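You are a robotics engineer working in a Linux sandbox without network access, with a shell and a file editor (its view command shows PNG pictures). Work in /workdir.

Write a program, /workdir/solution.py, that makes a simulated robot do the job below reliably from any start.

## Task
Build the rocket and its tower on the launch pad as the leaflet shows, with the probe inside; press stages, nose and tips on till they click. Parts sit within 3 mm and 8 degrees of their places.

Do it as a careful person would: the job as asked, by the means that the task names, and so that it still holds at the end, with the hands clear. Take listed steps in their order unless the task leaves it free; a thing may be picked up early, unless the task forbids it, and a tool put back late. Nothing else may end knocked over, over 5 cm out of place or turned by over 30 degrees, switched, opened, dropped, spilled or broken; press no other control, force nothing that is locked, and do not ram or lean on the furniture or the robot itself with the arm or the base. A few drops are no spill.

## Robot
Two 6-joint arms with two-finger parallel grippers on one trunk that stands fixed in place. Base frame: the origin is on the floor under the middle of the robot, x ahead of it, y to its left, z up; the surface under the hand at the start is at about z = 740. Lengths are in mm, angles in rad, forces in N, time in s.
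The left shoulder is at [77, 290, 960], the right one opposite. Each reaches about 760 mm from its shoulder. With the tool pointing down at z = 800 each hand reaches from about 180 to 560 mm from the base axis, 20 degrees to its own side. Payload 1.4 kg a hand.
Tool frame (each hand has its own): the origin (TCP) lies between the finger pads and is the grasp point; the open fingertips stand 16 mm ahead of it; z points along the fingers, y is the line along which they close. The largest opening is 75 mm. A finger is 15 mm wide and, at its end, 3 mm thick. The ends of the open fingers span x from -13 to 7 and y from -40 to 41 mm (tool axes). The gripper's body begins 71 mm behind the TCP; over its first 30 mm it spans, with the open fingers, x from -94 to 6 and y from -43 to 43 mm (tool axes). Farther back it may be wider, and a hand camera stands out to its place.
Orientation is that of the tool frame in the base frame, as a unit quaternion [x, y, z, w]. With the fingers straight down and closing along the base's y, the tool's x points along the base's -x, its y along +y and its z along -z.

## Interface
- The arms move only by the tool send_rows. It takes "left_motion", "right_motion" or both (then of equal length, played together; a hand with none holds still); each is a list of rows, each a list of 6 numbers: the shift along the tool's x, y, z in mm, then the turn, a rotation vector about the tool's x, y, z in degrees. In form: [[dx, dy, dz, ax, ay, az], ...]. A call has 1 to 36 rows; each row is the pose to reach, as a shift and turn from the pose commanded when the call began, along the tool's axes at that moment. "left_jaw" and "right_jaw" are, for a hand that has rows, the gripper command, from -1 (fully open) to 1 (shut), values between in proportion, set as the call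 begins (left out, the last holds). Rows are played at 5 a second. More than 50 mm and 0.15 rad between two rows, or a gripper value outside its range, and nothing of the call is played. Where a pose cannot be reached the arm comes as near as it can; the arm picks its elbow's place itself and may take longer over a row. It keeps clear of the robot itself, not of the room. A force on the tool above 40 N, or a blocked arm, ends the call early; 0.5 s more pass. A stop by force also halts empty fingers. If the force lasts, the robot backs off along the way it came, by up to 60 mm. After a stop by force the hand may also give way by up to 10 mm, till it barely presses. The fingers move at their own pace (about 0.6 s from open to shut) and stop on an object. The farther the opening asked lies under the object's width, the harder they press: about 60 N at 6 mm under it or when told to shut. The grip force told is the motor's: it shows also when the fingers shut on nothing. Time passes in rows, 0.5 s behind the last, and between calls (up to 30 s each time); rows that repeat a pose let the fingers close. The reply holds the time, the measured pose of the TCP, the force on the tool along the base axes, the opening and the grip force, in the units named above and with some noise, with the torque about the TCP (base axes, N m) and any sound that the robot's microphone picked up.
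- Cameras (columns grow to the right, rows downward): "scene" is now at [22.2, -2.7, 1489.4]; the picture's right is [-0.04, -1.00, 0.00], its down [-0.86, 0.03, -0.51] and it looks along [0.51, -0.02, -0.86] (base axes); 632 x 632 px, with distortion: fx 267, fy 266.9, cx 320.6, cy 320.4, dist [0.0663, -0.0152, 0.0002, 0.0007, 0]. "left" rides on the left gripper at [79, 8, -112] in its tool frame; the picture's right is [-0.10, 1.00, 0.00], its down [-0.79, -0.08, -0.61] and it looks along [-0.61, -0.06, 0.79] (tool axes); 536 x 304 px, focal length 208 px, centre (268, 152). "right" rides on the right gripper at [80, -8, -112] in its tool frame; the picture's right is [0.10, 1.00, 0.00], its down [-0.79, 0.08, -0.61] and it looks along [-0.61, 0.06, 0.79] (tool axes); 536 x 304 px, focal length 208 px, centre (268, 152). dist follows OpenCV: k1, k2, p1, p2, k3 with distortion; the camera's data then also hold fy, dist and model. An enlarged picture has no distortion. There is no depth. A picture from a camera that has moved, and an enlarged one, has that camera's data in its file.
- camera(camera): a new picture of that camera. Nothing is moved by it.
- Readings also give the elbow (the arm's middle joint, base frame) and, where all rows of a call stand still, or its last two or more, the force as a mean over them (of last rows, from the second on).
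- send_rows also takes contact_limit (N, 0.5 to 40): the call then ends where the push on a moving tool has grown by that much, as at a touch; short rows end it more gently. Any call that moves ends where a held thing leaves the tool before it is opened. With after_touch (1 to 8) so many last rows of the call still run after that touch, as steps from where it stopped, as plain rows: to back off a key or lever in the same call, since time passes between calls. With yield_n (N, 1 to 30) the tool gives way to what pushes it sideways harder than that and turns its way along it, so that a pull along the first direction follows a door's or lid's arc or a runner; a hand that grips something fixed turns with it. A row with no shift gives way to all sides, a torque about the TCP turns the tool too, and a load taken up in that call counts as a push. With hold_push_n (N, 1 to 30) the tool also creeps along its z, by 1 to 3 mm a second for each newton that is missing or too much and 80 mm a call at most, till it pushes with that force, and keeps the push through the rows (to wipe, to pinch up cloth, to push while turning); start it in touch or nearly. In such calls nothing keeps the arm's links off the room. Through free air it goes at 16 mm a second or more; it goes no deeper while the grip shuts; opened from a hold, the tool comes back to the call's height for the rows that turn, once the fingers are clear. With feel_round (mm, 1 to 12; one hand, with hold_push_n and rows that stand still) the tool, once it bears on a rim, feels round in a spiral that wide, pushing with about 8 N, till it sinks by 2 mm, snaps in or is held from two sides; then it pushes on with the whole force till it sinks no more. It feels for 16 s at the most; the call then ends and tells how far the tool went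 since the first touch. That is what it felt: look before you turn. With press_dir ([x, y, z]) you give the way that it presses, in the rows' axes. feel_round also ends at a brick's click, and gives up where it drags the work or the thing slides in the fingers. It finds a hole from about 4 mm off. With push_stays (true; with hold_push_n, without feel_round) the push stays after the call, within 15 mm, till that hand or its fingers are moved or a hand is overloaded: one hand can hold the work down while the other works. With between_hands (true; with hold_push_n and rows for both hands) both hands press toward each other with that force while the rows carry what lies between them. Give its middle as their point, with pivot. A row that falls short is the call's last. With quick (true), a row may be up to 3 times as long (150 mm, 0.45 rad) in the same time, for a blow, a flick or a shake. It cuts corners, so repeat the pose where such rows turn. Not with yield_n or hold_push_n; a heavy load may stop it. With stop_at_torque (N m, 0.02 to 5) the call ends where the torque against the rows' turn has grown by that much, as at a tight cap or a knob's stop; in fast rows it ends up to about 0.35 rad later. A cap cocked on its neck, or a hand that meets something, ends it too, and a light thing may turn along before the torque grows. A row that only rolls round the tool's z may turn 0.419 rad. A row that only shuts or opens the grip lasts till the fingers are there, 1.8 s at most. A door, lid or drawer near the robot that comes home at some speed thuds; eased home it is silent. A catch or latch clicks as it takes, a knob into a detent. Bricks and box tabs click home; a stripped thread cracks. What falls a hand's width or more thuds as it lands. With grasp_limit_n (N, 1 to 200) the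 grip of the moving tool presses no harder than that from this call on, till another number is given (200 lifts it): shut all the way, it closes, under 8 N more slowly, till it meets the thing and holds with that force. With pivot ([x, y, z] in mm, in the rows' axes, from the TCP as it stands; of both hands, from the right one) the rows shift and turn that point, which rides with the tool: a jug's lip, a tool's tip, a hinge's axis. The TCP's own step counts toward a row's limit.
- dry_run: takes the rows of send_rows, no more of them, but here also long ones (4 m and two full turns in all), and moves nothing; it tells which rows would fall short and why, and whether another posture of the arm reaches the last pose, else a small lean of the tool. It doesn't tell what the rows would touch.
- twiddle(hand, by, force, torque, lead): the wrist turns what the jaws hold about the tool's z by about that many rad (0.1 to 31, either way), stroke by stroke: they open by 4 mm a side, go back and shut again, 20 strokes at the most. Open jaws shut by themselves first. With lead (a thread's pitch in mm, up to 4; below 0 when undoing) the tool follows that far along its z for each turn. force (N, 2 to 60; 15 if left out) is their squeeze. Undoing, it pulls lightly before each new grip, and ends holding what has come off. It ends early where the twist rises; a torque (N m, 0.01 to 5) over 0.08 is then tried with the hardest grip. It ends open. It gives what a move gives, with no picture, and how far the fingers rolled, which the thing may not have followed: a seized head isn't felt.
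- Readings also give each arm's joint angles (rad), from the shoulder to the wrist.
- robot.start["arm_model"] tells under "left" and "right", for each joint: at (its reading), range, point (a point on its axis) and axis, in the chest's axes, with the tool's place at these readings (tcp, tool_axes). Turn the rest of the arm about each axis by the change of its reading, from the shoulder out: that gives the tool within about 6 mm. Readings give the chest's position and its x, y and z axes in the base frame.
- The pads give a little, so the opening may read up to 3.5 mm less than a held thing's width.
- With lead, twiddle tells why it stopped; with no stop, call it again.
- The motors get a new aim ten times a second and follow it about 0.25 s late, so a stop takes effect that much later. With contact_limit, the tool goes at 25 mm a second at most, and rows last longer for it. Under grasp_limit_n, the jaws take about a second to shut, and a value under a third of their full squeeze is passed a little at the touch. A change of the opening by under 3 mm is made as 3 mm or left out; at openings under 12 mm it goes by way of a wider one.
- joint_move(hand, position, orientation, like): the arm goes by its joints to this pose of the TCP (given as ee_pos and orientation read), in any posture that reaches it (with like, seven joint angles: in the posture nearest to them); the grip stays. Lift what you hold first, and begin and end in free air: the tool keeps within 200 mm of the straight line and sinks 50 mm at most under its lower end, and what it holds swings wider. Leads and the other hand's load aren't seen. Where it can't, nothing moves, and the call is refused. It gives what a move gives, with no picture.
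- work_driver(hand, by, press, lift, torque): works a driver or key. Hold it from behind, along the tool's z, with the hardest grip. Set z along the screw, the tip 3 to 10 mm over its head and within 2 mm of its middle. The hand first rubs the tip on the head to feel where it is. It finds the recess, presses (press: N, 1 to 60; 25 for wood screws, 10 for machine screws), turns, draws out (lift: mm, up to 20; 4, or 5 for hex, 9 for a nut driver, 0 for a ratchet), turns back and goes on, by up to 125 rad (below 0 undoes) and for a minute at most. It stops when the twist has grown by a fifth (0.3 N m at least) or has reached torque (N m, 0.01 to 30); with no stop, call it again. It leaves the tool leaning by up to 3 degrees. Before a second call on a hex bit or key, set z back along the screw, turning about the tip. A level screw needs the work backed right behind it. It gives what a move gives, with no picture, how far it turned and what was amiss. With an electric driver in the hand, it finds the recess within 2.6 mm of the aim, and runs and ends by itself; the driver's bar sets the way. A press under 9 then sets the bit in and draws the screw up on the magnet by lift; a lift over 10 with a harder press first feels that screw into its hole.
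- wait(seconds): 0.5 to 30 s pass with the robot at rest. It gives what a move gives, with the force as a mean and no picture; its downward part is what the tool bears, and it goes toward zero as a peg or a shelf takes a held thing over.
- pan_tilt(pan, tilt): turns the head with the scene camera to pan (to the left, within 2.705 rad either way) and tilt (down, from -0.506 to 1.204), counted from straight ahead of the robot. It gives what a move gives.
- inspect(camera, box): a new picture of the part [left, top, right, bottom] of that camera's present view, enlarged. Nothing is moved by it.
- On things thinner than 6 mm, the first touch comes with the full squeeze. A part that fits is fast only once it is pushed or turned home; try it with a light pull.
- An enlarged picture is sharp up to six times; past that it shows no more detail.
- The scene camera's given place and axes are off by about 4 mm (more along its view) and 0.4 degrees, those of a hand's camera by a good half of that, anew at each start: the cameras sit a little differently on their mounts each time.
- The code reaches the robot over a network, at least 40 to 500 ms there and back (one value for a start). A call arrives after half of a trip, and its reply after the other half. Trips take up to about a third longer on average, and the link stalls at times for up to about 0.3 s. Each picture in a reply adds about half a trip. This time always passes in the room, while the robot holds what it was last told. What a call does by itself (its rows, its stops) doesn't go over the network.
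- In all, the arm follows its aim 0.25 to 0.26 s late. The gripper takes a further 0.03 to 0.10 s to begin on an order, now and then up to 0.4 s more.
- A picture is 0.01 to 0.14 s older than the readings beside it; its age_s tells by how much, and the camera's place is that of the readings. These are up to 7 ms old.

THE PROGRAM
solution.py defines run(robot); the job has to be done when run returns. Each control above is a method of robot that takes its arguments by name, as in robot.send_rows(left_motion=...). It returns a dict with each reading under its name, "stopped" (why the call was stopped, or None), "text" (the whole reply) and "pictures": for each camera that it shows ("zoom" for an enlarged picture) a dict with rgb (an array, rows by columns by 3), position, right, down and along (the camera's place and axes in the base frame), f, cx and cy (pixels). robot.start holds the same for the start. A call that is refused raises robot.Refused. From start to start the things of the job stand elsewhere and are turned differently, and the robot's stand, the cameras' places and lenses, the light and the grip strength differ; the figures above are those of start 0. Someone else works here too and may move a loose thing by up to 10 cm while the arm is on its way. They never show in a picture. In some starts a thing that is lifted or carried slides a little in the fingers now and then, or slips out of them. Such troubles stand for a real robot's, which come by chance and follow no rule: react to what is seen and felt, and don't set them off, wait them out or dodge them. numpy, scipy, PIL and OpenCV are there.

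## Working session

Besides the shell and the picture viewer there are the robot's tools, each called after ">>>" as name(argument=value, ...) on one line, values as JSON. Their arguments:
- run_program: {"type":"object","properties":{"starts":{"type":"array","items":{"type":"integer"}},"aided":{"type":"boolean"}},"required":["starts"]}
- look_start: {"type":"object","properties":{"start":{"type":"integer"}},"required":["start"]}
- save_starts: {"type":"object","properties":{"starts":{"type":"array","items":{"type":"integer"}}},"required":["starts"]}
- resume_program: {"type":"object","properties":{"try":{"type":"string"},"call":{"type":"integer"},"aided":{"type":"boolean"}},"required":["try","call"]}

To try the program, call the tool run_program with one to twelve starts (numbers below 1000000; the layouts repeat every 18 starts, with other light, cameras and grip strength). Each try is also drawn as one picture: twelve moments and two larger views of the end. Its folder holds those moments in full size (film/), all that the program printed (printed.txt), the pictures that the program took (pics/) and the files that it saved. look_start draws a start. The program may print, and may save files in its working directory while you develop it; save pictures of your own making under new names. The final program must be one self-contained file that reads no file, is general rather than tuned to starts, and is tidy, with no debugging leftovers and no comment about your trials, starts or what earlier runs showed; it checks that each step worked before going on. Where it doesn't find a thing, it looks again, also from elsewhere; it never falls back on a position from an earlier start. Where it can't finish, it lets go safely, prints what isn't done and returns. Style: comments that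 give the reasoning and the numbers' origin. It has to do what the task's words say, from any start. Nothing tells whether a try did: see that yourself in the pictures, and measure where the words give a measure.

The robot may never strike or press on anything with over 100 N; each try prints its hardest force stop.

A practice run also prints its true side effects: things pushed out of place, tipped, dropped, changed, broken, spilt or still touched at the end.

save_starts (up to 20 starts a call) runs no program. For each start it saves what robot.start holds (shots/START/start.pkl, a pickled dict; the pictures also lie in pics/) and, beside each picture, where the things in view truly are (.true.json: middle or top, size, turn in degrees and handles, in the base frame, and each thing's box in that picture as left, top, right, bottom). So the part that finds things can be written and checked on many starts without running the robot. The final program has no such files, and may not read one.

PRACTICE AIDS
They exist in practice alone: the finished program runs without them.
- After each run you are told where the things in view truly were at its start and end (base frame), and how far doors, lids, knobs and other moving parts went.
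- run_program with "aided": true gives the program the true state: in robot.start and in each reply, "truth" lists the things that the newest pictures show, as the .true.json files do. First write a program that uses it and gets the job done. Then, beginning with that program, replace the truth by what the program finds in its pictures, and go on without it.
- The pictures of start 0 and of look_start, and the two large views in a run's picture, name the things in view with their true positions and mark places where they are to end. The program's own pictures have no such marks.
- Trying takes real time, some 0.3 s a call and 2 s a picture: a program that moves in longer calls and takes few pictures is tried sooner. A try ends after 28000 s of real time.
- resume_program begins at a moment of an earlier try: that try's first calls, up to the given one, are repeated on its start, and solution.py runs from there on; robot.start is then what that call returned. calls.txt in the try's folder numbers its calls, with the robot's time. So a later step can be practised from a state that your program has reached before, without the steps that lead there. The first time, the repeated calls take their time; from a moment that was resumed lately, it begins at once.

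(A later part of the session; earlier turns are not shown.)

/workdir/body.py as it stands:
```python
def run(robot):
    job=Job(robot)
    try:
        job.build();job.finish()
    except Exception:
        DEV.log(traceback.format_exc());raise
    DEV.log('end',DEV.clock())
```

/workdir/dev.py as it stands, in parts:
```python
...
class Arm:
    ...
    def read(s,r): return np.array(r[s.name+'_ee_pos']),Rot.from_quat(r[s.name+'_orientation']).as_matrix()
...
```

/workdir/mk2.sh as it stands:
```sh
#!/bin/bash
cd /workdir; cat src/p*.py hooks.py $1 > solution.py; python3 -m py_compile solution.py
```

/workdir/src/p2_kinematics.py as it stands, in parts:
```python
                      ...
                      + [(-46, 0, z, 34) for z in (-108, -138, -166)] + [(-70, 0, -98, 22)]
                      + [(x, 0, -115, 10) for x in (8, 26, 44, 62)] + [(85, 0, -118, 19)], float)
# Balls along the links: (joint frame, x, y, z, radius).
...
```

```bash
cd /workdir && cut -c1-250 runs/016_start0/log.txt; cat runs/016_start0/printed.txt
```

```text
  found upper tank [345.97  87.86 740.  ] 1.0 was -
  found rack [371.54 -34.09 739.99] 1.0 was -
  found booster [ 349.3  -146.29  740.  ] 1.0 was -
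  found tail [324.67 263.45 740.  ] 1.0 was -
  found booster [ 363.89 -239.99  740.  ] 1.0 was -
  found collar [443.41 101.12 740.  ] 1.0 was -
  found booster [ 397.24 -320.08  740.  ] 1.0 was -
  found pad [513.13 -67.71 740.  ] 1.0 was -
  found tower [559.45 148.84 740.  ] 1.0 was -
  found tip [ 450.14 -378.37  740.  ] 1.0 was -
  found probe [574.51 192.58 740.  ] 1.0 was -
  found tip [ 531.54 -334.79  740.  ] 1.0 was -
  found lower tank [485.79 415.05 740.  ] 1.0 was -
  found booster [640.78 -49.43 740.  ] 1.0 was -
  found tip [ 455.68 -472.74  740.  ] 1.0 was -
  found tower arm [658.43  -0.65 740.  ] 1.0 was -
  found tip [ 631.52 -212.66  740.  ] 1.0 was -
  found nose [695.84 155.74 764.9 ] -0.25 was -
      pic 1 padd:344/0.81/0.3 rackk:258/0.80/0.3 taill:322/0.90/0.2 boosr:155/0.94/0.1 boosr:107/0.96/0.1 boosr:109/0.95/0.1 boosr:116/0.93/0.2 tipp:26/0.99/0.2 tipp:26/0.96/0.1 tipp:28/1.00/0.1 tipp:29/1.00/0.1 lowek:174/0.82/0.3 collr:67/0.97/0.2 u
calibrate right 1020 0.83 [ 1.66 -0.11 -0.27 -0.48 -1.86 -0.95]
      pic 2 padd:287/0.85/0.3 rackk:135/0.81/0.5 finn:47/0.93/0.3 finn:40/0.92/0.2 taill:123/0.97/0.2 boosr:95/0.90/0.1 tipp:22/1.00/0.1 lowek:87/0.89/0.1 collr:62/0.99/0.1 uppek:129/0.84/0.3 probe:19/1.00/0.1 nosee:53/0.93/0.1 towem:156/0.42/0.1
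calibrate right 1087 0.85 [ 0.13 -0.09 -0.18 -0.19 -0.24 -0.07]
      pic 3 padd:308/0.99/0.4 rackk:233/0.79/0.5 finn:43/0.85/0.4 finn:38/0.85/0.2 finn:35/0.69/0.1 finn:34/0.56/0.1 taill:88/0.76/0.3 boosr:83/0.92/0.4 tipp:20/1.00/0.3 collr:12/1.00/0.0 uppek:106/0.79/0.1 nosee:53/0.93/0.1 towem:20/0.66/0.0
calibrate right 849 0.79 [-0.18  0.03  0.11 -0.25  0.43 -0.77]
      pic 4 padd:277/0.86/0.6 boosr:39/0.85/0.2 boosr:95/0.88/0.3 tipp:13/1.00/0.2 tipp:17/1.00/0.0 tipp:18/1.00/0.1 collr:44/0.96/0.4 probe:44/0.88/0.2 nosee:58/0.95/0.2 tower:78/0.65/0.2 towem:166/0.55/0.1
t 48
      pic 5 
probe 30
   lean 30.0 lowest 5.26 36 cam 63.3 tips 5.27 pinch [ 599.4  -521.44  754.57] F [-4.2, 1.1, -0.6] [-0.05, -0.06, 0.02]
   lean 29.67 lowest -0.12 0 cam 58.7 tips -0.12 pinch [ 598.16 -521.42  749.18] F [0.5, -0.4, 1.2] [-0.02, -0.05, 0.02]
   lean 29.71 lowest 0.05 0 cam 58.77 tips 0.05 pinch [ 598.3  -521.58  749.35] F [0.9, 0.5, 3.5] [0.01, 0.03, 0.0]
   lean 29.72 lowest -0.08 0 cam 58.61 tips -0.08 pinch [ 598.25 -521.6   749.22] F [-0.1, 0.3, 5.3] [0.02, 0.04, -0.03]
   lean 29.73 lowest -0.51 0 cam 58.16 tips -0.51 pinch [ 598.34 -521.37  748.79] F [-1.3, -0.3, 7.2] [0.0, 0.0, 0.01]
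   lean 29.69 lowest -1.16 36 cam 57.61 tips -1.16 pinch [ 598.26 -521.38  748.13] F [-7.1, 1.8, 9.3] [0.01, 0.03, -0.01]
      pic 6 
probe 57
   lean 57.27 lowest 17.07 92 cam 17.07 tips 29.05 pinch [ 599.85 -523.55  778.49] F [-2.1, 2.1, 6.1] [0.27, 0.87, -0.1]
   lean 58.47 lowest 16.82 92 cam 16.82 tips 32.02 pinch [ 606.26 -524.94  781.43] F [-1.4, -0.6, 8.4] [0.43, 1.29, -0.07]
   lean 58.63 lowest 16.12 92 cam 16.12 tips 31.75 pinch [ 606.03 -525.96  781.15] F [-5.4, 1.8, 13.5] [0.69, 2.05, -0.12]
   lean 58.94 lowest 16.03 92 cam 16.03 tips 32.5 pinch [ 607.04 -525.95  781.89] F [-5.8, 2.5, 14.4] [0.76, 2.16, -0.26]
   lean 59.75 lowest 15.28 92 cam 15.28 tips 33.92 pinch [ 608.7  -527.17  783.28] F [-7.5, 3.9, 17.3] [0.92, 2.63, -0.15]
   lean 61.89 lowest 15.08 92 cam 15.08 tips 39.48 pinch [ 618.95 -530.24  788.78] F [-4.2, 2.3, 17.3] [0.92, 2.6, -0.14]
      pic 7 
probe 66
   lean 66.06 lowest 6.87 92 cam 6.87 tips 42.48 pinch [ 601.49 -520.85  791.57] F [0.4, 1.1, -0.7] [0.01, 0.02, -0.01]
   lean 65.94 lowest 0.05 92 cam 0.05 tips 35.33 pinch [ 599.69 -520.27  784.44] F [0.4, -0.5, -0.4] [0.01, 0.0, 0.01]
   lean 66.17 lowest -3.05 92 cam -3.05 tips 32.83 pinch [ 600.6  -521.67  781.92] F [0.4, -0.2, 0.1] [0.03, 0.06, 0.03]
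   lean 66.66 lowest -4.96 92 cam -4.96 tips 32.24 pinch [ 602.05 -520.54  781.31] F [-0.3, 0.3, 3.7] [0.33, 0.76, 0.0]
   lean 66.87 lowest -5.36 92 cam -5.36 tips 32.41 pinch [ 603.06 -522.42  781.47] F [-2.6, 1.9, 9.5] [0.62, 1.52, -0.01]
   lean 66.81 lowest -5.8 92 cam -5.8 tips 31.8 pinch [ 603.75 -521.51  780.86] F [-5.6, 1.8, 12.3] [0.88, 2.21, -0.01]
      pic 8 
probe 78
   lean 78.39 lowest 5.56 92 cam 5.56 tips 73.45 pinch [ 599.37 -520.25  821.79] F [-1.1, -1.1, -0.8] [-0.06, -0.09, 0.0]
   lean 79.59 lowest 5.92 92 cam 5.92 tips 76.84 pinch [ 603.94 -520.88  825.09] F [1.0, -0.3, -0.8] [-0.01, -0.03, 0.02]
   lean 78.03 lowest -3.14 92 cam -3.14 tips 63.82 pinch [ 600.07 -521.    812.19] F [-0.9, 0.4, 1.6] [0.15, 0.38, -0.05]
   lean 78.69 lowest -3.25 92 cam -3.25 tips 65.37 pinch [ 602.3  -520.15  813.69] F [-1.5, 0.3, 4.3] [0.28, 0.63, 0.0]
   lean 79.67 lowest -3.53 92 cam -3.53 tips 67.59 pinch [ 603.99 -522.39  815.83] F [-3.4, 2.0, 9.0] [0.59, 1.45, -0.1]
   lean 80.58 lowest -3.95 92 cam -3.95 tips 69.44 pinch [ 606.26 -523.15  817.61] F [-5.5, 2.7, 11.7] [0.84, 2.0, -0.1]
      pic 9 
probe 88
   lean 88.6 lowest 8.11 92 cam 8.11 tips 101.0 pinch [ 601.47 -521.45  848.48] F [-0.4, 0.2, 0.4] [0.04, -0.02, -0.04]
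   lean 89.47 lowest 4.37 92 cam 4.37 tips 99.29 pinch [ 601.73 -520.18  846.69] F [-1.2, 0.0, 2.2] [0.02, 0.18, 0.02]
   lean 89.81 lowest 4.08 92 cam 4.08 tips 99.79 pinch [ 604.04 -522.89  847.16] F [0.8, 0.0, 2.6] [0.16, 0.44, -0.06]
   lean 91.66 lowest 2.68 92 cam 2.68 tips 102.62 pinch [ 604.56 -521.47  849.81] F [-1.3, -0.1, 3.5] [0.12, 0.41, 0.05]
   lean 92.08 lowest 2.38 92 cam 2.38 tips 103.29 pinch [ 607.68 -524.36  850.44] F [-0.9, 0.3, 5.3] [0.21, 0.65, -0.07]
   lean 91.34 lowest -2.79 92 cam -2.79 tips 96.44 pinch [ 605.52 -521.87  843.66] F [-5.5, 1.8, 9.9] [0.64, 1.61, 0.0]
press 600 40
   5 True [2.3, -0.9, 5.1] [-0.07  0.05  0.12 -0.01 -0.06 -0.  ] offset 34.58 [0.07 1.92 1.07 1.83 0.05 0.01]
   10 True [-1.5, -0.2, 12.1] [-0.08  0.17  0.23 -0.14 -0.07  0.  ] offset 68.42 [0.08 3.77 2.16 3.77 0.06 0.  ]
   14 True [-3.2, 0.5, 15.3] [-0.05  0.2   0.38 -0.25 -0.11 -0.01] offset 95.06 [0.04 5.3  2.96 5.32 0.09 0.02]
   18 True [-3.7, 1.7, 20.0] [-0.14  0.24  0.61 -0.52 -0.07 -0.03] offset 121.19 [0.14 6.83 3.67 7.03 0.06 0.04]
   21 True [-5.0, 2.5, 23.2] [-0.2   0.22  1.04 -0.85 -0.07 -0.06] offset 139.31 [0.19 8.02 3.95 8.44 0.05 0.07]
   24 True [-6.2, 1.8, 25.8] [-0.05  0.15  1.52 -1.06 -0.14 -0.1 ] offset 156.33 [0.04 9.24 4.15 9.72 0.11 0.12]
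    !! stopped in row 6 (right hand): the arm was blocked (hand on something outside); the commanded pose is now the measured one
   27 False [-2.9, 0.2, 4.4] [-0.12 -0.4   1.4  -1.94 -0.11  0.  ] offset 2.81 [-0.04  0.15  0.14  0.03 -0.   -0.03]
press 420 25
   5 True [0.2, -0.2, 5.2] [-0.05 -0.    0.06  0.07 -0.   -0.09] offset 19.21 [ 0.04  1.37  0.79  0.86 -0.    0.09]
   10 True [-0.6, 0.4, 9.2] [ 0.04  0.11  0.05  0.11 -0.1  -0.13] offset 37.99 [-0.05  2.62  1.63  1.75  0.09  0.13]
   14 True [-0.6, -0.2, 16.0] [-0.02  0.1   0.2  -0.   -0.14 -0.09] offset 52.69 [0.01 3.72 2.15 2.58 0.15 0.09]
   18 True [-0.6, -0.1, 19.8] [-0.02  0.14  0.29 -0.13 -0.01 -0.1 ] offset 67.39 [0.01 4.76 2.72 3.44 0.04 0.1 ]
   21 True [-0.9, 1.1, 21.5] [ 0.02  0.17  0.36 -0.18 -0.06 -0.13] offset 78.19 [-0.04  5.54  3.15  4.04  0.04  0.13]
   24 True [-1.9, 1.9, 24.2] [-0.06  0.16  0.6  -0.26 -0.06 -0.17] offset 87.71 [0.05 6.36 3.39 4.66 0.05 0.18]
   27 True [-2.3, 0.7, 26.6] [-0.03  0.42  0.81 -0.21 -0.05 -0.12] offset 94.75 [0.02 6.89 3.66 5.1  0.04 0.13]
   30 True [-2.4, 1.5, 29.6] [-0.02  0.79  0.88 -0.29 -0.1  -0.16] offset 101.42 [0.01 7.27 4.01 5.54 0.08 0.17]
   33 True [-4.1, 1.5, 31.3] [-0.01  0.85  0.91 -0.15 -0.07 -0.17] offset 109.84 [-0.01  7.98  4.39  5.78  0.08  0.18]
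   36 True [-2.7, 1.0, 35.3] [-0.13  0.86  1.   -0.27 -0.05 -0.12] offset 119.5 [0.11 8.75 4.76 6.31 0.04 0.13]
   39 True [-3.5, 1.7, 36.9] [-0.1   0.89  1.   -0.18 -0.08 -0.13] offset 129.33 [0.08 9.51 5.22 6.74 0.06 0.13]
end 145
```

```bash
cd /workdir && python3 - <<'E'
def sub(p,a,b):
    s=open(p).read();assert s.count(a)==1,(p,a,s.count(a));open(p,'w').write(s.replace(a,b))
sub('src/p2_kinematics.py',"+ [(x, 0, -115, 10) for x in (8, 26, 44, 62)] + [(85, 0, -118, 19)], float)","+ [(x, 0, -115, 10) for x in (8, 26, 44, 62)] + [(83, 0, -120, 15)]\n                      + [(x, y, z, 3) for x, z in ((99, -121), (88, -107)) for y in (-16, 0, 16)], float)")
E
export OMP_NUM_THREADS=1;(python3 t28.py 0 5 11  > tmp/a.txt 2>&1 &  python3 t28.py 13 15 17 > tmp/b.txt 2>&1; wait); cat tmp/a.txt tmp/b.txt; ./mk2.sh body.py
```

```text
0 7s nosee inf [via 19, early 19; s8 e0]; towem inf [via inf, early inf; sinf e1]
5 7s finn 3R30 s6; finn 4R30 s6; tipp 12R-26 [via 17, early 17; s1 e0]; nosee 11R-33; towem inf [via 11, early 13; s1 e2]
11 6s finn 4R38 s12; nosee inf [via 12, early 13; s0 e1]; towem inf [via 21, early 21; s4 e2]
Traceback (most recent call last):
  File "/workdir/t28.py", line 22, in <module>
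    if c>9 and not (k is FIN and c2<9 and txt.endswith('S0')) or e.short[a,g]>0 and np.isfinite(c): out.append(txt)
                                 ^^
NameError: name 'c2' is not defined. Did you mean: 'cv2'?
```

>>> run_program(starts=[1,2,3], aided=true)

```text
start 1: the program ran to its end; ended at 1065 s after 605 calls; force stops 0; side effects: rocket fin is still touched; picture: runs/017_start1/film.png
truly, at the start (base frame, mm): rocket tail middle [572.0, 213.0, 774.0], turned 104.0 degrees; rocket fin middle [257.0, -30.0, 766.0], turned 3.0 degrees; rocket fin middle [259.0, -66.0, 766.0], turned 3.0 degrees; rocket fin middle [261.0, -102.0, 766.0], turned 3.0 degrees; rocket fin middle [262.0, -138.0, 766.0], turned 3.0 degrees; space probe middle [321.0, 286.0, 755.0], turned 7.0 degrees; side booster middle [591.0, 21.0, 777.0], turned 64.0 degrees; side booster middle [365.0, -322.0, 777.0], turned -29.0 degrees; side booster middle [465.0, -183.0, 777.0], turned 54.0 degrees; side booster middle [349.0, -235.0, 777.0], turned 104.0 degrees; launch tower middle [389.0, 141.0, 817.0], turned -123.0 degrees; tower arm middle [500.0, -271.0, 746.0], turned -80.0 degrees; lower tank middle [323.0, 206.0, 767.0], turned -141.0 degrees; tapered collar middle [483.0, 237.0, 755.0], turned 127.0 degrees; upper tank middle [367.0, 403.0, 759.0], turned -17.0 degrees; nose cone middle [579.0, -71.0, 758.0], turned -125.0 degrees
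truly, at the end (base frame, mm): rocket tail middle [460.0, -69.0, 787.0], turned 91.0 degrees; rocket fin middle [135.0, -507.0, 1036.0], turned -67.0 degrees; rocket fin middle [258.0, -72.0, 766.0], turned 4.0 degrees; rocket fin middle [260.0, -109.0, 766.0], turned 4.0 degrees; rocket fin middle [263.0, -144.0, 766.0], turned 4.0 degrees; space probe middle [321.0, 286.0, 755.0], turned 7.0 degrees; side booster middle [591.0, 21.0, 777.0], turned 64.0 degrees; side booster middle [365.0, -322.0, 777.0], turned -29.0 degrees; side booster middle [465.0, -183.0, 777.0], turned 54.0 degrees; side booster middle [349.0, -235.0, 777.0], turned 104.0 degrees; launch tower middle [389.0, 141.0, 817.0], turned -123.0 degrees; tower arm middle [500.0, -271.0, 746.0], turned -80.0 degrees; lower tank middle [323.0, 206.0, 767.0], turned -141.0 degrees; tapered collar middle [483.0, 237.0, 755.0], turned 127.0 degrees; upper tank middle [367.0, 403.0, 759.0], turned -17.0 degrees; nose cone middle [579.0, -71.0, 758.0], turned -125.0 degrees
Setback: the fin does not go in
Setback: the fin does not go in
Setback: the fin does not go in
Setback: the fin does not go in
Setback: the fin does not go in
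Not done: fin, fin, fin, fin, booster, booster, booster, booster, tip, tip, tip, tip, lower tank, collar, upper tank, probe, nose, tower, tower arm

start 2: the program ran to its end; ended at 197 s after 114 calls; force stops 0; side effects: none; picture: runs/017_start2/film.png
truly, at the start (base frame, mm): rocket tail middle [414.0, 274.0, 774.0], turned -117.0 degrees; rocket fin middle [388.0, 50.0, 766.0], turned 5.0 degrees; rocket fin middle [391.0, 14.0, 766.0], turned 5.0 degrees; rocket fin middle [395.0, -22.0, 766.0], turned 5.0 degrees; rocket fin middle [398.0, -58.0, 766.0], turned 5.0 degrees; space probe middle [571.0, 379.0, 755.0], turned -130.0 degrees; side booster middle [442.0, 187.0, 777.0], turned -172.0 degrees; side booster middle [478.0, -358.0, 777.0], turned -128.0 degrees; side booster middle [629.0, -155.0, 777.0], turned 139.0 degrees; side booster middle [439.0, -185.0, 777.0], turned 38.0 degrees; launch tower middle [604.0, 164.0, 817.0], turned -110.0 degrees; tower arm middle [514.0, -181.0, 746.0], turned -143.0 degrees; lower tank middle [579.0, 248.0, 767.0], turned 119.0 degrees; tapered collar middle [372.0, 355.0, 755.0], turned 100.0 degrees; upper tank middle [373.0, 174.0, 759.0], turned 162.0 degrees; nose cone middle [629.0, 362.0, 758.0], turned -114.0 degrees
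truly, at the end (base frame, mm): rocket tail middle [560.0, -19.0, 787.0], turned -91.0 degrees; rocket fin middle [388.0, 49.0, 766.0], turned 6.0 degrees; rocket fin middle [395.0, -23.0, 766.0], turned 6.0 degrees; rocket fin middle [399.0, -59.0, 766.0], turned 7.0 degrees; space probe middle [571.0, 379.0, 755.0], turned -130.0 degrees; side booster middle [442.0, 187.0, 777.0], turned -172.0 degrees; side booster middle [478.0, -358.0, 777.0], turned -128.0 degrees; side booster middle [629.0, -155.0, 777.0], turned 139.0 degrees; side booster middle [439.0, -185.0, 777.0], turned 38.0 degrees; launch tower middle [604.0, 164.0, 817.0], turned -110.0 degrees; tower arm middle [514.0, -181.0, 746.0], turned -143.0 degrees; lower tank middle [579.0, 248.0, 767.0], turned 119.0 degrees; tapered collar middle [372.0, 355.0, 755.0], turned 100.0 degrees; upper tank middle [373.0, 174.0, 759.0], turned 162.0 degrees; nose cone middle [629.0, 362.0, 758.0], turned -114.0 degrees; booster tip middle [388.0, -177.0, 754.0], turned 104.0 degrees
Setback: the fin is not where it was let go
Setback: no way is found to fit the fin
Setback: no way is found to fit the fin
Setback: no way is found to fit the fin
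Setback: no way is found to fit the fin
Setback: no way is found to fit the fin
Setback: no way is found to fit the fin
Setback: no way is found to fit the fin
Setback: no way is found to fit the fin
Setback: no way is found to fit the fin
Setback: no way is found to fit the fin
Setback: no way is found to fit the fin
Setback: no way is found to fit the fin
Setback: no way is found to fit the fin
Setback: no way is found to fit the fin
Not done: fin, fin, fin, fin, booster, booster, booster, booster, tip, tip, tip, tip, lower tank, collar, upper tank, probe, nose, tower, tower arm

start 3: the program ran to its end; ended at 856 s after 586 calls; force stops 1, the hardest at 40 N; side effects: none; picture: runs/017_start3/film.png
truly, at the start (base frame, mm): rocket tail middle [393.0, 367.0, 774.0], turned 170.0 degrees; rocket fin middle [359.0, -21.0, 766.0], turned 9.0 degrees; rocket fin middle [365.0, -56.0, 766.0], turned 9.0 degrees; rocket fin middle [370.0, -92.0, 766.0], turned 9.0 degrees; rocket fin middle [376.0, -128.0, 766.0], turned 9.0 degrees; space probe middle [414.0, 128.0, 755.0], turned 142.0 degrees; side booster middle [428.0, -266.0, 777.0], turned 51.0 degrees; side booster middle [621.0, -9.0, 777.0], turned -119.0 degrees; side booster middle [357.0, -266.0, 777.0], turned 15.0 degrees; side booster middle [394.0, -332.0, 777.0], turned 106.0 degrees; launch tower middle [607.0, 119.0, 817.0], turned -114.0 degrees; tower arm middle [543.0, -222.0, 746.0], turned -34.0 degrees; lower tank middle [576.0, 392.0, 767.0], turned -126.0 degrees; tapered collar middle [320.0, 121.0, 755.0], turned -90.0 degrees; upper tank middle [628.0, 179.0, 759.0], turned 27.0 degrees; nose cone middle [507.0, 156.0, 758.0], turned -142.0 degrees
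truly, at the end (base frame, mm): rocket tail middle [510.0, -69.0, 787.0], turned 180.0 degrees; rocket fin middle [510.0, -33.0, 791.0], turned 91.0 degrees; rocket fin middle [474.0, -69.0, 791.0], turned 180.0 degrees; rocket fin middle [510.0, -105.0, 791.0], turned -90.0 degrees; space probe middle [414.0, 128.0, 755.0], turned 142.0 degrees; side booster middle [543.0, -36.0, 790.0], turned 116.0 degrees; side booster middle [477.0, -102.0, 790.0], turned -70.0 degrees; side booster middle [477.0, -36.0, 790.0], turned 54.0 degrees; side booster middle [543.0, -102.0, 790.0], turned 15.0 degrees; launch tower middle [607.0, 119.0, 817.0], turned -114.0 degrees; tower arm middle [543.0, -222.0, 746.0], turned -34.0 degrees; lower tank middle [576.0, 392.0, 767.0], turned -126.0 degrees; tapered collar middle [320.0, 121.0, 755.0], turned -90.0 degrees; upper tank middle [628.0, 179.0, 759.0], turned 27.0 degrees; nose cone middle [507.0, 156.0, 758.0], turned -142.0 degrees; booster tip middle [338.0, -386.0, 754.0], turned 178.0 degrees
Setback: the right arm was stopped on its way
Setback: the tip does not go in
Setback: the tip does not go in
Setback: the tip does not go in
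Setback: no way is found to fit the fin
Setback: no way is found to fit the fin
Setback: no way is found to fit the fin
Setback: no way is found to fit the fin
Setback: no way is found to fit the fin
Setback: no way is found to fit the fin
Setback: no way is found to fit the fin
Setback: no way is found to fit the fin
Setback: no way is found to fit the fin
Setback: no way is found to fit the fin
Setback: no way is found to fit the fin
Setback: no way is found to fit the fin
Setback: no way is found to fit the fin
Setback: no way is found to fit the fin
Not done: fin, tip, tip, tip, tip, lower tank, collar, upper tank, probe, nose, tower, tower arm
```

```bash
cd /workdir && grep -v "found\|pic " runs/017_start1/log.txt | cut -c1-150 | sed -n 1,110p
```

```text
calibrate left 1128 0.8 [ -4.03   1.42  -0.34 -14.22   1.71   5.59]
calibrate left 1036 0.8 [ 0.15 -0.26 -0.33  0.82  1.28 -0.29]
calibrate left 1049 0.79 [ 0.05  0.03 -0.04 -1.24 -1.61 -0.46]
calibrate right 926 0.78 [ 1.96 -0.64  0.83 -4.18 -0.56  1.48]
calibrate right 1098 0.76 [ 0.39 -0.01  0.15 -0.01  2.96  1.54]
calibrate right 1030 0.74 [-0.26  0.12  0.13  0.59  0.43  0.4 ]
== step 0 pick tail left cost 0.12 lean 30 at [567. 215. 786.] seat short 0 t 73
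  gripped 47.0 after 1 [ 0.3   0.18 -0.02  0.47 -0.88 -0.87]
  lifted True [-0.29  0.04  0.18  0.18  0.18 -0.12] 47.0
== step 0 deliver tail left cost 0.11 lean 30 at [453. -66. 799.] seat short 0 t 86
    hover [-0.65 -0.61 -0.19  0.7  -4.89] 2.22 False
    hover [-0.6  -0.51 -0.03  1.2  -3.86] 2.26 True
    hover [-0.04 -0.57  0.21  1.44 -1.54] 2.71 False
    hover [ 0.04 -0.55  0.35  2.8  -0.74] 0.84 False
    hover [ 0.02 -0.61  0.35  2.69 -1.27] 0.93 False
    hover [ 0.01 -0.61  0.34  2.64 -1.32] 1.03 False
    hover [-0.07 -0.65  0.32  3.   -1.92] 0.61 False
    hover [-0.08 -0.67  0.45  3.67 -1.32] 0.7 False
    hover [-0.05 -0.68  0.43  3.66 -1.32] 0.81 False
    hover [-0.01 -0.63  0.44  3.59 -0.99] 0.78 False
    hover [-0.03 -0.64  0.42  3.47 -1.4 ] 0.86 False
    hover [-0.04 -0.64  0.39  3.2  -1.71] 0.97 False
    hover [-0.04 -0.66  0.44  3.88 -1.27] 1.0 False
    hover [-0.04 -0.66  0.42  3.68 -1.47] 1.01 False
    hover [ 0.03 -0.59  0.36  3.59 -1.17] 0.89 False
    hover [ 0.1  -0.56  0.47  3.78 -0.78] 1.1 False
    hover [ 0.03 -0.54  0.45  3.86 -1.  ] 0.91 False
    hover [ 0.14 -0.42  0.4   3.56 -0.85] 0.82 False
    landed [-3.    1.07 14.22] [-0.22  0.36 -0.42] F [-1.9, 2.2, -0.5]
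    slide 4 [-1.8   1.72 11.75] [-0.19  0.22 -0.15] F [-0.9, -0.1, 2.4]
    slide 4 [-1.06  0.14  4.86] [-0.27  0.15 -0.34] F [-0.4, -1.2, 1.3]
    slide 4 [-0.72  0.08 -0.2 ] [-0.23  0.24 -0.29] F [-1.0, 0.7, 2.8]
    slid [-0.03  0.13  0.19] [-0.17  0.12 -0.23] F [-0.8, 0.3, 2.7]
    left [-0.06  0.13  0.17] [-0.17 -0.03 -0.12] F [0.0, -0.8, -0.2]
== step 1 pick fin right cost 1.34 lean 15 at [263. -30. 776.] seat short 0 t 137
  gripped 3.0 after 5 [ 0.11 -0.22 -0.12  3.4   3.39 -9.29]
  lifted True [-0.05 -1.17 -0.09 -0.07  0.3  -0.3 ] 3.0
== step 1 deliver fin right cost 0.71 lean 14 at [499. -69. 810.] seat short 0 t 151
    slid 0.73 0.86 [-0.09 -0.96 -0.04  0.89  0.03 -0.99]
    hover [ 15.83 -26.29  -1.2   70.74  22.91] 221.44 False
    hover [ 15.67 -25.91  -1.09  67.83  22.44] 223.16 True
    hover [ 16.65 -27.66  -1.15  62.08  18.58] 234.2 False
    hover [ 17.08 -28.2   -1.12  63.81  19.28] 234.26 False
    hover [ 17.08 -28.25  -1.12  63.4   19.12] 234.83 False
    hover [ 17.11 -28.29  -1.12  63.29  19.  ] 235.06 False
    hover [ 17.11 -28.22  -1.17  63.02  18.99] 235.14 False
    hover [ 17.09 -28.16  -1.17  61.25  18.16] 237.03 False
    hover [ 17.04 -27.98  -1.18  59.37  17.15] 238.48 False
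    hover [ 17.09 -27.93  -1.17  59.    17.12] 238.73 False
    hover [ 17.03 -27.87  -1.09  58.23  16.9 ] 239.36 False
    hover [ 17.03 -27.89  -1.1   58.03  16.76] 239.56 False
    hover [ 16.86 -27.7   -1.13  55.51  15.05] 241.65 False
    hover [ 16.85 -27.56  -1.15  53.88  13.94] 243.28 False
    hover [ 16.83 -27.6   -1.15  53.15  13.75] 243.96 False
    hover [ 16.9  -27.63  -1.16  52.3   13.16] 245.39 False
    hover [ 16.62 -27.24  -1.18  48.2   10.79] 248.31 False
    hover [ 16.63 -27.14  -1.12  47.09  10.12] 249.32 False
    landed [-95.06 -39.51 157.09] [-6.53  8.97  1.67] F [-0.1, 0.2, -1.2]
    slide 4 [-97.04 -41.71 271.57] [ 2.83 -7.7   1.26] F [1.0, 0.2, -1.5]
    slide 6 [-134.79  -65.24  374.91] [ 11.14 -23.18   1.07] F [0.6, 0.5, -0.6]
    slide 8 [-200.11 -104.86  458.51] [ 19.08 -38.76   1.25] F [0.3, -0.5, -0.6]
    slide 11 [-271.17 -151.06  507.04] [ 24.37 -53.35   1.72] F [0.6, 0.0, 3.4]
    slid [-274.36 -148.64  505.24] [ 24.95 -52.97   2.32] F [-0.6, 0.3, 2.3]
    hover [ -0.79  -0.68  -1.25   7.09 -15.47] 6.74 False
    hover [ -0.8   -0.41  -1.22   6.4  -13.68] 6.02 True
    hover [-0.31 -0.43 -2.28  1.62 -2.44] 6.41 False
    hover [ 0.61  0.15 -1.5   1.34 -2.95] 6.38 False
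    hover [-0.58 -0.55 -1.7   3.66 -6.43] 6.59 False
    hover [ 1.36  0.61 -1.2   1.15 -3.05] 6.41 False
    hover [-0.31 -0.35 -1.69  2.5  -5.  ] 1.64 False
    hover [ 1.09  0.44 -1.64  0.95 -2.34] 8.76 False
    hover [-0.21 -0.35 -1.58  2.77 -4.17] 7.47 False
    hover [ 1.05  0.41 -1.05  1.4  -2.38] 4.96 False
    hover [ 0.01 -0.1  -0.46  1.74 -3.64] 5.31 False
    hover [ 1.17  0.48 -1.16  0.48 -1.19] 5.17 False
    hover [-0.15 -0.28 -1.18  2.42 -4.14] 5.57 False
    hover [ 0.99  0.39 -0.98  1.23 -2.4 ] 5.5 False
    hover [ 0.13 -0.12 -1.    2.42 -4.29] 5.96 False
    hover [ 1.32  0.65 -0.9   0.53 -2.04] 5.48 False
    hover [ 0.38 -0.   -1.57  2.2  -3.54] 6.17 False
    hover [ 0.34  0.06 -1.1   1.46 -3.19] 5.94 False
    landed [-1.58  6.06 40.96] [-1.17 -0.67  2.03] F [-3.6, -1.9, -0.7]
    slide 4 [-0.42  6.16 40.36] [-0.99 -1.1   1.96] F [6.1, 2.8, 7.4]
    slide 6 [-0.81  6.42 40.01] [-1.31 -1.22  2.08] F [5.5, 2.1, 9.0]
    slide 8 [-0.72  6.27 39.76] [-1.47 -1.27  2.13] F [-0.3, -1.6, 8.0]
    slide 11 [-1.06  6.37 39.52] [-1.73 -1.36  2.24] F [1.8, -0.1, 11.6]
    slid [ 0.62  5.57 40.69] [-1.87 -1.66  2.13] F [-3.0, -2.3, -0.1]
    hover [-0.34 -0.29 -0.57  3.38 -7.62] 3.91 False
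    hover [-0.3  -0.2  -0.44  1.93 -6.3 ] 4.94 True
    hover [ 1.48  0.63 -0.62  1.23 -3.8 ] 4.97 False
    hover [ 0.24 -0.12 -0.98  1.58 -4.05] 4.98 False
    hover [ 1.3   0.41 -1.66  1.59 -3.63] 5.04 False
    hover [-0.02 -0.13 -1.91  1.45 -4.35] 4.81 False
    hover [ 1.25  0.31 -0.86  1.24 -2.77] 4.9 False
    hover [ 0.37 -0.19 -1.2   1.23 -2.71] 5.51 False
    hover [ 1.13  0.21 -1.39  1.17 -2.68] 5.72 False
    hover [ 0.1  -0.29 -1.32  2.01 -4.33] 6.17 False
    hover [ 1.22  0.32 -1.56  1.76 -3.97] 5.91 False
    hover [ 0.45 -0.16 -1.63  1.43 -2.96] 6.0 False
    hover [ 1.21  0.29 -1.66  0.98 -2.32] 5.97 False
    hover [ 0.25 -0.25 -1.63  1.61 -3.48] 6.19 False
    hover [ 1.06  0.22 -1.79  1.61 -3.45] 6.42 False
    hover [ 0.3  -0.12 -1.54  1.15 -3.2 ] 3.68 False
    hover [ 0.93  0.48 -2.22  0.95 -3.08] 1.71 False
    hover [ 0.44 -0.34 -0.8   4.   -3.91] 9.48 False
    landed [-1.06  8.57 41.7 ] [ 0.09 -0.76  1.09] F [-7.1, -3.4, -1.3]
    slide 4 [-2.46 12.14 42.14] [ 0.18 -0.91  1.64] F [-0.2, -0.8, 2.0]
    slide 6 [-1.66 12.32 40.12] [-0.04 -1.21  1.6 ] F [-0.8, -1.4, 5.2]
    slide 6 [-1.6  12.1  40.08] [-0.15 -1.26  1.64] F [-0.9, -1.7, 6.0]
    slide 8 [-2.02 12.24 39.81] [-0.33 -1.39  1.88] F [4.6, 0.9, 10.3]
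```

```bash
cd /workdir && awk '/== step 1/{p=1} p' runs/017_start2/log.txt | cut -c1-190 | sed -n 1,60p
```

```text
== step 1 pick fin right cost 3.9 lean 38 at [396.   8. 775.] seat short 12 t 125
      pic 16 padd:246/0.94/1.3 rackk:284/0.79/0.5 finn:57/0.43/0.8 finn:64/0.57/0.2 finn:68/0.85/0.4 finn:57/0.55/0.5 taill:40/0.94/0.2 boosr:108/0.90/0.3 boosr:53/0.94/0.7 boosr:83/0.85/0.2
      pic 17 rackk:372/0.42/1.1 finn:95/0.67/0.8
  gripped 2.9 after 0 [ 0.03 -0.14 -0.04  1.6   0.21 -0.38]
      pic 18 finn:90/0.59/1.2
  lifted True [-0.2   0.49 -0.1  -0.15 -0.57 -0.46] 2.9
== step 1 deliver fin right cost 2.86 lean 38 at [599. -25. 801.] seat short 12 t 136
      pic 19 padd:85/0.87/1.2 taill:168/0.83/0.8 boosr:108/0.94/0.2 tower:93/0.85/0.5 finn:72/0.75/0.2
      pic 20 padd:161/0.92/0.9 taill:310/0.81/0.5 finn:96/0.58/0.2
    hover [ 0.16 -0.34 -0.11  1.09 -1.58] 5.6 False
      pic 21 padd:222/0.91/0.8 taill:363/0.76/1.6 finn:83/0.67/0.1
    hover [ 0.13 -0.25 -0.11  1.21 -1.06] 5.64 True
    hover [ 0.07 -0.08  0.75  0.65 -0.42] 5.83 False
    hover [ 0.11 -0.    0.9   0.42 -0.29] 5.93 False
    hover [ 0.11  0.04  0.93  0.27 -0.3 ] 6.04 False
      pic 22 padd:196/0.96/0.9 taill:364/0.76/1.0 finn:87/0.66/0.2
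    hover [0.06 0.22 1.01 0.04 0.05] 5.86 True
    landed [-1.02 -0.18 39.12] [-0.2  -0.09 -0.97] F [2.2, 1.7, 0.5]
    slide 4 [-2.46 -0.53 32.5 ] [-0.4   0.19 -0.99] F [-1.5, -1.0, 2.2]
    slide 4 [-3.74 -0.84 25.69] [-0.43  0.32 -0.99] F [1.5, -0.4, 1.9]
    slide 4 [-3.32 -0.17 21.46] [-0.46  0.31 -0.9 ] F [0.2, -0.8, 1.6]
    slide 4 [-2.95 -0.13 16.57] [-0.51  0.37 -0.94] F [-0.5, -1.0, 2.0]
    slide 4 [-2.28 -0.56 12.71] [-0.53  0.41 -0.99] F [1.5, 0.4, 1.9]
    slide 4 [-2.34 -0.48 12.48] [-0.54  0.42 -0.98] F [1.8, 0.1, 2.0]
      pic 23 padd:174/0.92/0.8 taill:410/0.35/0.7 finn:35/0.38/0.2
    slid [-1.48 -1.31 11.94] [-0.47  0.3  -1.13] F [-3.5, -2.7, -0.3]
      pic 24 padd:55/0.96/0.5 taill:347/0.67/2.6
!! SETBACK the fin is not where it was let go
      pic 25 padd:36/1.00/0.5 finn:36/0.86/1.1 taill:17/0.70/0.3 boosr:72/0.92/0.2 tower:68/0.79/0.3
!! SETBACK no way is found to fit the fin
      pic 26 padd:59/0.83/1.0 finn:36/0.53/0.3 taill:53/0.44/0.6 boosr:87/0.92/1.2 tower:94/0.44/0.3
!! SETBACK no way is found to fit the fin
      pic 27 padd:60/0.83/0.2 finn:36/0.63/0.1 taill:56/0.60/0.3 boosr:88/0.90/0.3 tower:94/0.46/0.2
!! SETBACK no way is found to fit the fin
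      pic 28 padd:61/0.92/0.1 finn:36/0.75/0.2 taill:54/0.63/0.2 boosr:88/0.90/0.1 tower:94/0.45/0.3
!! SETBACK no way is found to fit the fin
      pic 29 padd:61/0.98/0.2 finn:36/0.83/0.2 taill:54/0.72/0.2 boosr:88/0.90/0.1 tower:96/0.47/0.2
!! SETBACK no way is found to fit the fin
      pic 30 padd:61/0.93/0.5 finn:36/0.81/0.1 taill:54/0.68/0.2 boosr:88/0.92/0.1 tower:96/0.47/0.1
!! SETBACK no way is found to fit the fin
      pic 31 padd:61/0.97/0.4 finn:36/0.81/0.1 taill:53/0.74/0.2 boosr:87/0.92/0.1 tower:97/0.48/0.1
!! SETBACK no way is found to fit the fin
      pic 32 padd:61/0.98/0.5 finn:36/0.75/0.1 taill:53/0.77/0.2 boosr:87/0.92/0.1 tower:96/0.47/0.2
!! SETBACK no way is found to fit the fin
      pic 33 padd:61/0.97/0.6 finn:36/0.94/0.1 taill:52/0.87/0.5 boosr:87/0.91/0.5 tower:93/0.47/0.2
!! SETBACK no way is found to fit the fin
      pic 34 padd:61/0.97/0.3 finn:36/0.97/0.1 taill:52/0.85/0.5 boosr:87/0.90/0.1 tower:93/0.62/0.6
!! SETBACK no way is found to fit the fin
      pic 35 padd:61/0.97/0.5 finn:37/0.97/0.1 taill:53/0.80/0.5 boosr:87/0.90/0.1 tower:92/0.67/1.1
!! SETBACK no way is found to fit the fin
      pic 36 padd:61/0.98/0.5 finn:37/0.97/0.1 taill:53/0.82/0.5 boosr:87/0.90/0.1 tower:90/0.82/0.6
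!! SETBACK no way is found to fit the fin
      pic 37 padd:60/0.98/0.2 finn:38/0.97/0.0 taill:53/0.82/0.5 boosr:85/0.89/0.1 tower:88/0.83/0.3
!! SETBACK no way is found to fit the fin
      pic 38 padd:58/0.97/0.5 finn:38/0.87/0.1 taill:48/0.81/0.4 boosr:83/0.90/0.5 tower:83/0.82/0.8
!! SETBACK no way is found to fit the fin
end 182
```

```bash
cd /workdir && sed -n 1,8p runs/017_start1/calls.txt | cut -c1-300; echo ...; sed -n 72,100p runs/017_start1/calls.txt | cut -c1-260; grep -c . runs/017_start1/calls.txt; grep "!!" runs/017_start1/log.txt | sort | uniq -c; ls runs/017_start1 runs/017_start1/pics | head -30
```

```text
1 4.7 s send_rows
2 8.5 s send_rows
3 9.9 s pan_tilt
4 10.2 s camera
5 10.6 s inspect
6 11.0 s inspect
7 11.4 s inspect
8 11.9 s inspect
...
72 163.0 s send_rows
73 163.3 s inspect
74 164.7 s send_rows
75 165.9 s send_rows
76 167.1 s send_rows
77 168.4 s send_rows
78 169.6 s send_rows
79 170.6 s send_rows
80 171.7 s send_rows
81 174.1 s send_rows
82 174.4 s inspect
83 177.5 s send_rows
84 177.8 s camera
85 178.3 s inspect
86 179.6 s send_rows
87 182.2 s send_rows
88 182.5 s inspect
89 183.7 s send_rows
90 184.8 s send_rows
91 185.8 s send_rows
92 186.8 s send_rows
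93 187.8 s send_rows
94 188.8 s send_rows
95 189.8 s send_rows
96 190.9 s send_rows
97 191.8 s send_rows
98 192.8 s send_rows
99 193.8 s send_rows
100 194.8 s send_rows
605
      5 !! SETBACK the fin does not go in
runs/017_start1:
calls.txt
film
film.png
log.txt
ov
pics
printed.txt
solution.py
tiles.pkl

runs/017_start1/pics:
000_left.json
000_left.png
000_right.json
000_right.png
000_scene.json
000_scene.png
005_scene.json
005_scene.png
006_zoom.json
006_zoom.png
007_zoom.json
007_zoom.png
008_zoom.json
008_zoom.png
009_zoom.json
009_zoom.png
010_zoom.json
010_zoom.png
```

```bash
cd /workdir && grep -v "found\|pic \|hover\|slide" runs/017_start3/log.txt | cut -c1-150 | sed -n 7,120p
```

```text
== step 0 pick tail left cost 0.46 lean 30 at [385. 368. 786.] seat short 0 t 68
  gripped 47.0 after 1 [-1.01 -0.82 -0.07  0.78 -1.5  -0.93]
  lifted True [ 0.02 -0.05 -0.06 -0.18 -0.3   0.09] 47.0
== step 0 deliver tail left cost 0.28 lean 29 at [501. -65. 799.] seat short 0 t 79
    landed [-0.84  0.48 11.29] [0.2  0.26 0.04] F [-0.3, 0.4, 0.2]
    slid [-0.44  0.33  0.16] [-0.06  0.17 -0.07] F [-3.5, 2.3, 2.0]
    left [-0.21  0.24  0.21] [-0.1  -0.12  0.05] F [0.7, -0.1, 0.7]
== step 1 pick fin right cost 1.68 lean 23 at [362. -19. 776.] seat short 0 t 104
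  gripped 3.1 after 1 [-0.4  -0.09  0.07 -0.81  0.92 -0.04]
  lifted True [-0.21 -0.88  0.03 -0.11  0.03 -0.31] 3.1
== step 1 deliver fin right cost 0.86 lean 22 at [549. -69. 801.] seat short 0 t 116
    landed [-0.05 -1.   36.85] [-0.27 -0.26  0.03] F [-2.4, -0.1, -1.5]
    slid [ 0.13 -0.45  0.92] [-0.26 -0.5   0.12] F [-4.7, -1.3, 2.0]
    left [ 0.05 -0.17  0.78] [ 0.23  0.27 -0.36] F [-2.1, -1.7, -0.2]
== step 2 pick fin right cost 1.92 lean 23 at [368. -55. 776.] seat short 0 t 147
  gripped 3.1 after 3 [-0.09 -0.34 -0.13 -0.22 -0.34 -0.73]
  lifted True [-0.17 -0.56  0.13 -0.25 -0.21 -0.68] 3.1
== step 2 deliver fin right cost 0.92 lean 22 at [504. -24. 802.] seat short 0 t 155
    landed [ 0.13  1.11 38.53] [0.16 0.01 0.9 ] F [-0.7, 0.0, 0.2]
    slid [-0.43  0.81  1.27] [ 0.25 -0.07  0.94] F [-4.3, -2.9, 0.7]
    left [-0.02  0.4   1.24] [-0.54  0.02  1.22] F [4.2, 2.2, 1.7]
== step 3 pick fin right cost 2.32 lean 0 at [ 382. -126.  776.] seat short 0 t 191
  gripped 3.1 after 0 [ 0.08 -0.15 -0.12  0.46  0.06 -0.83]
  lifted True [-0.27 -0.88  0.01 -0.57  0.1  -0.34] 3.1
== step 3 deliver fin right cost 1.39 lean -1 at [ 505. -115.  803.] seat short 0 t 200
    landed [ 0.19 -1.29 36.87] [-1.02 -0.38 -0.44] F [-1.5, -0.8, -0.3]
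    slid [ 1.95 -0.59  1.37] [-0.37 -1.13 -0.31] F [1.6, 0.5, 0.9]
    left [ 0.05 -0.3   1.13] [ 0.33  0.12 -0.56] F [0.5, -0.3, -0.2]
== step 4 pick fin right cost 7.46 lean 15 at [364. -92. 778.] table short 0.0 t 238
  gripped 3.1 after 0 [ 0.06  0.22 -0.23 -0.52 -0.1  -0.08]
    slid 0.69 0.87 [ 0.42 -3.16  0.19  0.26  0.02  2.12]
  lifted True [-0.45 -3.16 -0.07  0.16 -0.07 -3.39] 3.1
== step 4 deliver fin right cost 7.11 lean 12 at [ 414. -576.  769.] table short 0.0 t 247
  put down [-0.21 -0.08  0.25 -0.49 -1.23  4.66] [0.2, 0.2, 5.2]
== step 4 pick fin right cost 0.7 lean 30 at [ 401. -586.  770.] seat short 0 t 262
  gripped 3.1 after 0 [ 0.15  0.05  0.06  0.13  0.61 -0.67]
  lifted True [-0.07 -0.04 -0.01 -0.51 -0.02 -0.14] 3.1
== step 4 deliver fin right cost 0.45 lean 30 at [454. -69. 802.] seat short 0 t 270
    landed [ 1.33  0.4  36.3 ] [ 0.43 -0.83 -0.62] F [0.2, -0.6, 0.2]
    slid [ 0.24 -0.53  0.77] [ 0.54 -1.09 -0.53] F [-2.4, -2.5, 1.8]
    left [ 0.07 -0.24  0.63] [ 0.08  0.1  -0.56] F [-0.4, -0.3, -0.6]
== step 5 pick booster right cost 0.47 lean 30 at [ 419. -265.  804.] seat short 0 t 306
  gripped 22.7 after 1 [-0.22 -0.23  0.07  0.01  0.19 -1.27]
  lifted True [ 0.03  1.05 -0.02 -0.17  0.03  0.44] 22.7
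== step 5 deliver booster right cost 0.24 lean 31 at [535. -39. 818.] seat short 0 t 314
    !! stopped in row 17 (right hand): the force on the tool passed its limit at 40 N (the readings are from after the stop); the commanded pose is no
!! SETBACK the right arm was stopped on its way
== step 5 deliver booster right cost 0.25 lean 31 at [536. -39. 818.] seat short 0 t 321
    landed [-1.04 -0.39 15.58] [-0.84 -0.09  3.97] F [0.3, 1.0, 1.0]
    slid 0.52 0.64 [ 2.01 -1.81 -0.01  1.5   1.61  0.25]
    slid [ 1.46  1.27 -0.64] [ 1.17 -1.97  3.95] F [-1.2, -0.6, 0.9]
    left [ 0.16  0.04 -0.07] [-0.    0.13 -0.03] F [-0.6, 0.2, 0.1]
== step 6 pick booster right cost 0.72 lean 22 at [ 388. -335.  805.] seat short 0 t 350
  gripped 23.0 after 1 [-0.08 -0.18 -0.02  1.06 -0.42 -0.09]
  lifted True [ 0.18  0.73 -0.08 -0.52  0.13  0.36] 23.0
== step 6 deliver booster right cost 0.56 lean 23 at [ 535. -100.  817.] seat short 0 t 359
    landed [-0.88  0.31 15.75] [ 0.63  0.69 -0.37] F [0.6, 0.7, 0.7]
    slid [-0.25 -0.55 -0.81] [ 0.5   0.57 -0.45] F [-3.2, -2.4, 0.4]
    left [ 0.15  0.04 -0.05] [ 0.08 -0.05 -0.06] F [1.1, 1.2, 0.1]
== step 7 pick booster right cost 0.54 lean 22 at [ 351. -263.  805.] seat short 0 t 387
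  gripped 23.0 after 3 [ 0.13 -0.07  0.12  0.63  0.29  0.49]
  lifted True [ 0.07  0.68 -0.03 -0.06  0.03  0.35] 23.0
== step 7 deliver booster right cost 0.3 lean 23 at [469. -34. 817.] seat short 0 t 395
    landed [-0.92 -0.94 16.41] [-0.26 -0.32 -2.13] F [0.5, 0.0, 0.0]
    slid [ 0.26 -0.34 -0.01] [-0.22 -0.33 -2.1 ] F [0.3, -0.1, 0.1]
    left [ 0.04 -0.16 -0.08] [0.14 0.23 0.01] F [-1.3, -1.1, -0.5]
== step 8 pick booster left cost 1.8 lean 45 at [611.  -6. 803.] seat short 0 t 423
  gripped 22.7 after 1 [-0.15  0.02 -0.19 -1.08  0.75  0.03]
  lifted True [ 0.17  0.89 -0.17 -0.34 -0.24  0.07] 22.7
== step 8 deliver booster left cost 1.32 lean 46 at [ 467. -103.  815.] seat short 0 t 435
    landed [-1.37 -0.96 15.72] [ 0.42  2.05 -0.82] F [-2.7, 3.6, 0.0]
    slid [-0.44 -0.17  0.49] [ 0.44  2.63 -0.73] F [-0.7, -0.6, 2.5]
    left [ 0.26 -0.12  0.25] [-0.13  0.17  0.02] F [-4.3, 5.1, -1.5]
== step 9 pick tip right cost 0.96 lean 30 at [ 437. -391.  761.] seat short 0 t 482
  gripped 22.7 after 3 [-0.06 -0.65 -0.01  1.86 -1.45 -0.56]
  lifted True [-0.04  0.    0.03  0.23 -0.02 -0.2 ] 22.7
== step 9 deliver tip right cost 0.27 lean 29 at [534. -39. 840.] seat short 0 t 494
    landed [0.34 0.21 7.88] [ 0.32  0.57 -0.51] F [1.1, 1.0, 1.4]
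    slid [1.12 0.7  6.08] [ 0.58  0.13 -0.4 ] F [-2.5, -0.6, 2.7]
    landed [0.26 1.25 7.72] [ 0.44  0.24 -1.06] F [-4.1, -2.6, -0.8]
    slid [0.85 0.76 6.14] [ 0.6  -0.46 -1.1 ] F [-4.4, -2.8, 1.3]
    landed [-1.2  -1.09  7.54] [-0.08  0.44 -0.31] F [0.2, 0.9, 0.6]
    slid 0.66 0.87 [ 1.88 -3.33 -0.03  0.34  0.13  0.02]
    slid [2.81 1.82 6.71] [ 2.4  -4.14 -0.3 ] F [-0.1, -1.2, 3.6]
!! SETBACK the tip does not go in
== step 9 deliver tip right cost 10.33 lean 25 at [ 505. -360.  762.] table short 0.0 t 645
  put down [ 0.3  -0.13  0.27 -1.6   2.12 -0.09] [-0.3, 0.7, 2.4]
== step 9 pick tip right cost 0.89 lean 30 at [ 506. -357.  761.] seat short 0 t 657
  gripped 22.7 after 1 [-0.03  0.74 -0.    0.1  -1.09 -0.89]
  lifted True [ 0.03  0.05 -0.02  0.22 -0.06 -0.19] 22.7
== step 9 deliver tip right cost 0.28 lean 31 at [535. -38. 840.] seat short 0 t 664
    landed [-0.29  0.21  8.  ] [-0.55 -0.03  1.13] F [-1.7, -0.8, 0.0]
    slid [2.4  1.53 6.28] [-0.04 -0.92  1.15] F [-0.8, 0.0, 3.3]
    landed [0.27 1.07 8.31] [-0.07  0.04 -0.06] F [-4.1, -2.4, -0.6]
    slid [0.88 0.71 6.11] [ 0.15 -0.44 -0.11] F [-1.9, -1.1, 3.1]
    landed [-0.49 -1.12  7.37] [-0.31  0.1  -0.06] F [-3.0, -1.3, -1.3]
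    slid [1.79 0.73 6.46] [ 0.13 -0.76 -0.03] F [-1.0, -1.5, 2.2]
!! SETBACK the tip does not go in
== step 9 deliver tip right cost 10.4 lean 30 at [ 506. -360.  762.] table short 0.0 t 775
  put down [ 0.31 -0.69  0.08  2.7   1.57 -0.21] [-1.2, 0.6, 1.1]
== step 9 pick tip right cost 0.89 lean 30 at [ 509. -360.  761.] seat short 0 t 788
  gripped 23.0 after 2 [ 0.18  0.25  0.04  0.72 -0.78 -1.13]
  lifted True [ 0.02 -0.09 -0.01  0.07 -0.02 -0.31] 23.0
== step 9 deliver tip right cost 0.26 lean 30 at [535. -38. 841.] seat short 0 t 795
    landed [-0.3   0.2   8.12] [-0.54 -0.05 -1.99] F [-3.2, -1.2, 0.2]
    slid [1.37 0.67 6.33] [-0.18 -0.65 -1.99] F [-2.5, -2.2, 1.5]
    landed [0.65 0.54 7.98] [-0.16  0.51 -4.26] F [-3.9, -1.6, -0.7]
    slid [0.66 0.29 6.2 ] [-0.06  0.33 -4.26] F [-2.9, -2.5, 1.8]
    landed [-0.25 -0.61  8.45] [-0.08 -0.05 -3.44] F [-3.2, -1.2, -0.1]
    slid [3.17 1.56 6.43] [ 0.62 -1.16 -3.39] F [-0.8, -0.6, 3.3]
!! SETBACK the tip does not go in
== step 9 deliver tip right cost 10.31 lean 29 at [ 505. -360.  762.] table short 0.0 t 971
  put down [ 0.01 -0.21 -0.07 -0.04  0.38 -0.23] [-0.8, -1.3, 1.6]
end 1005
```

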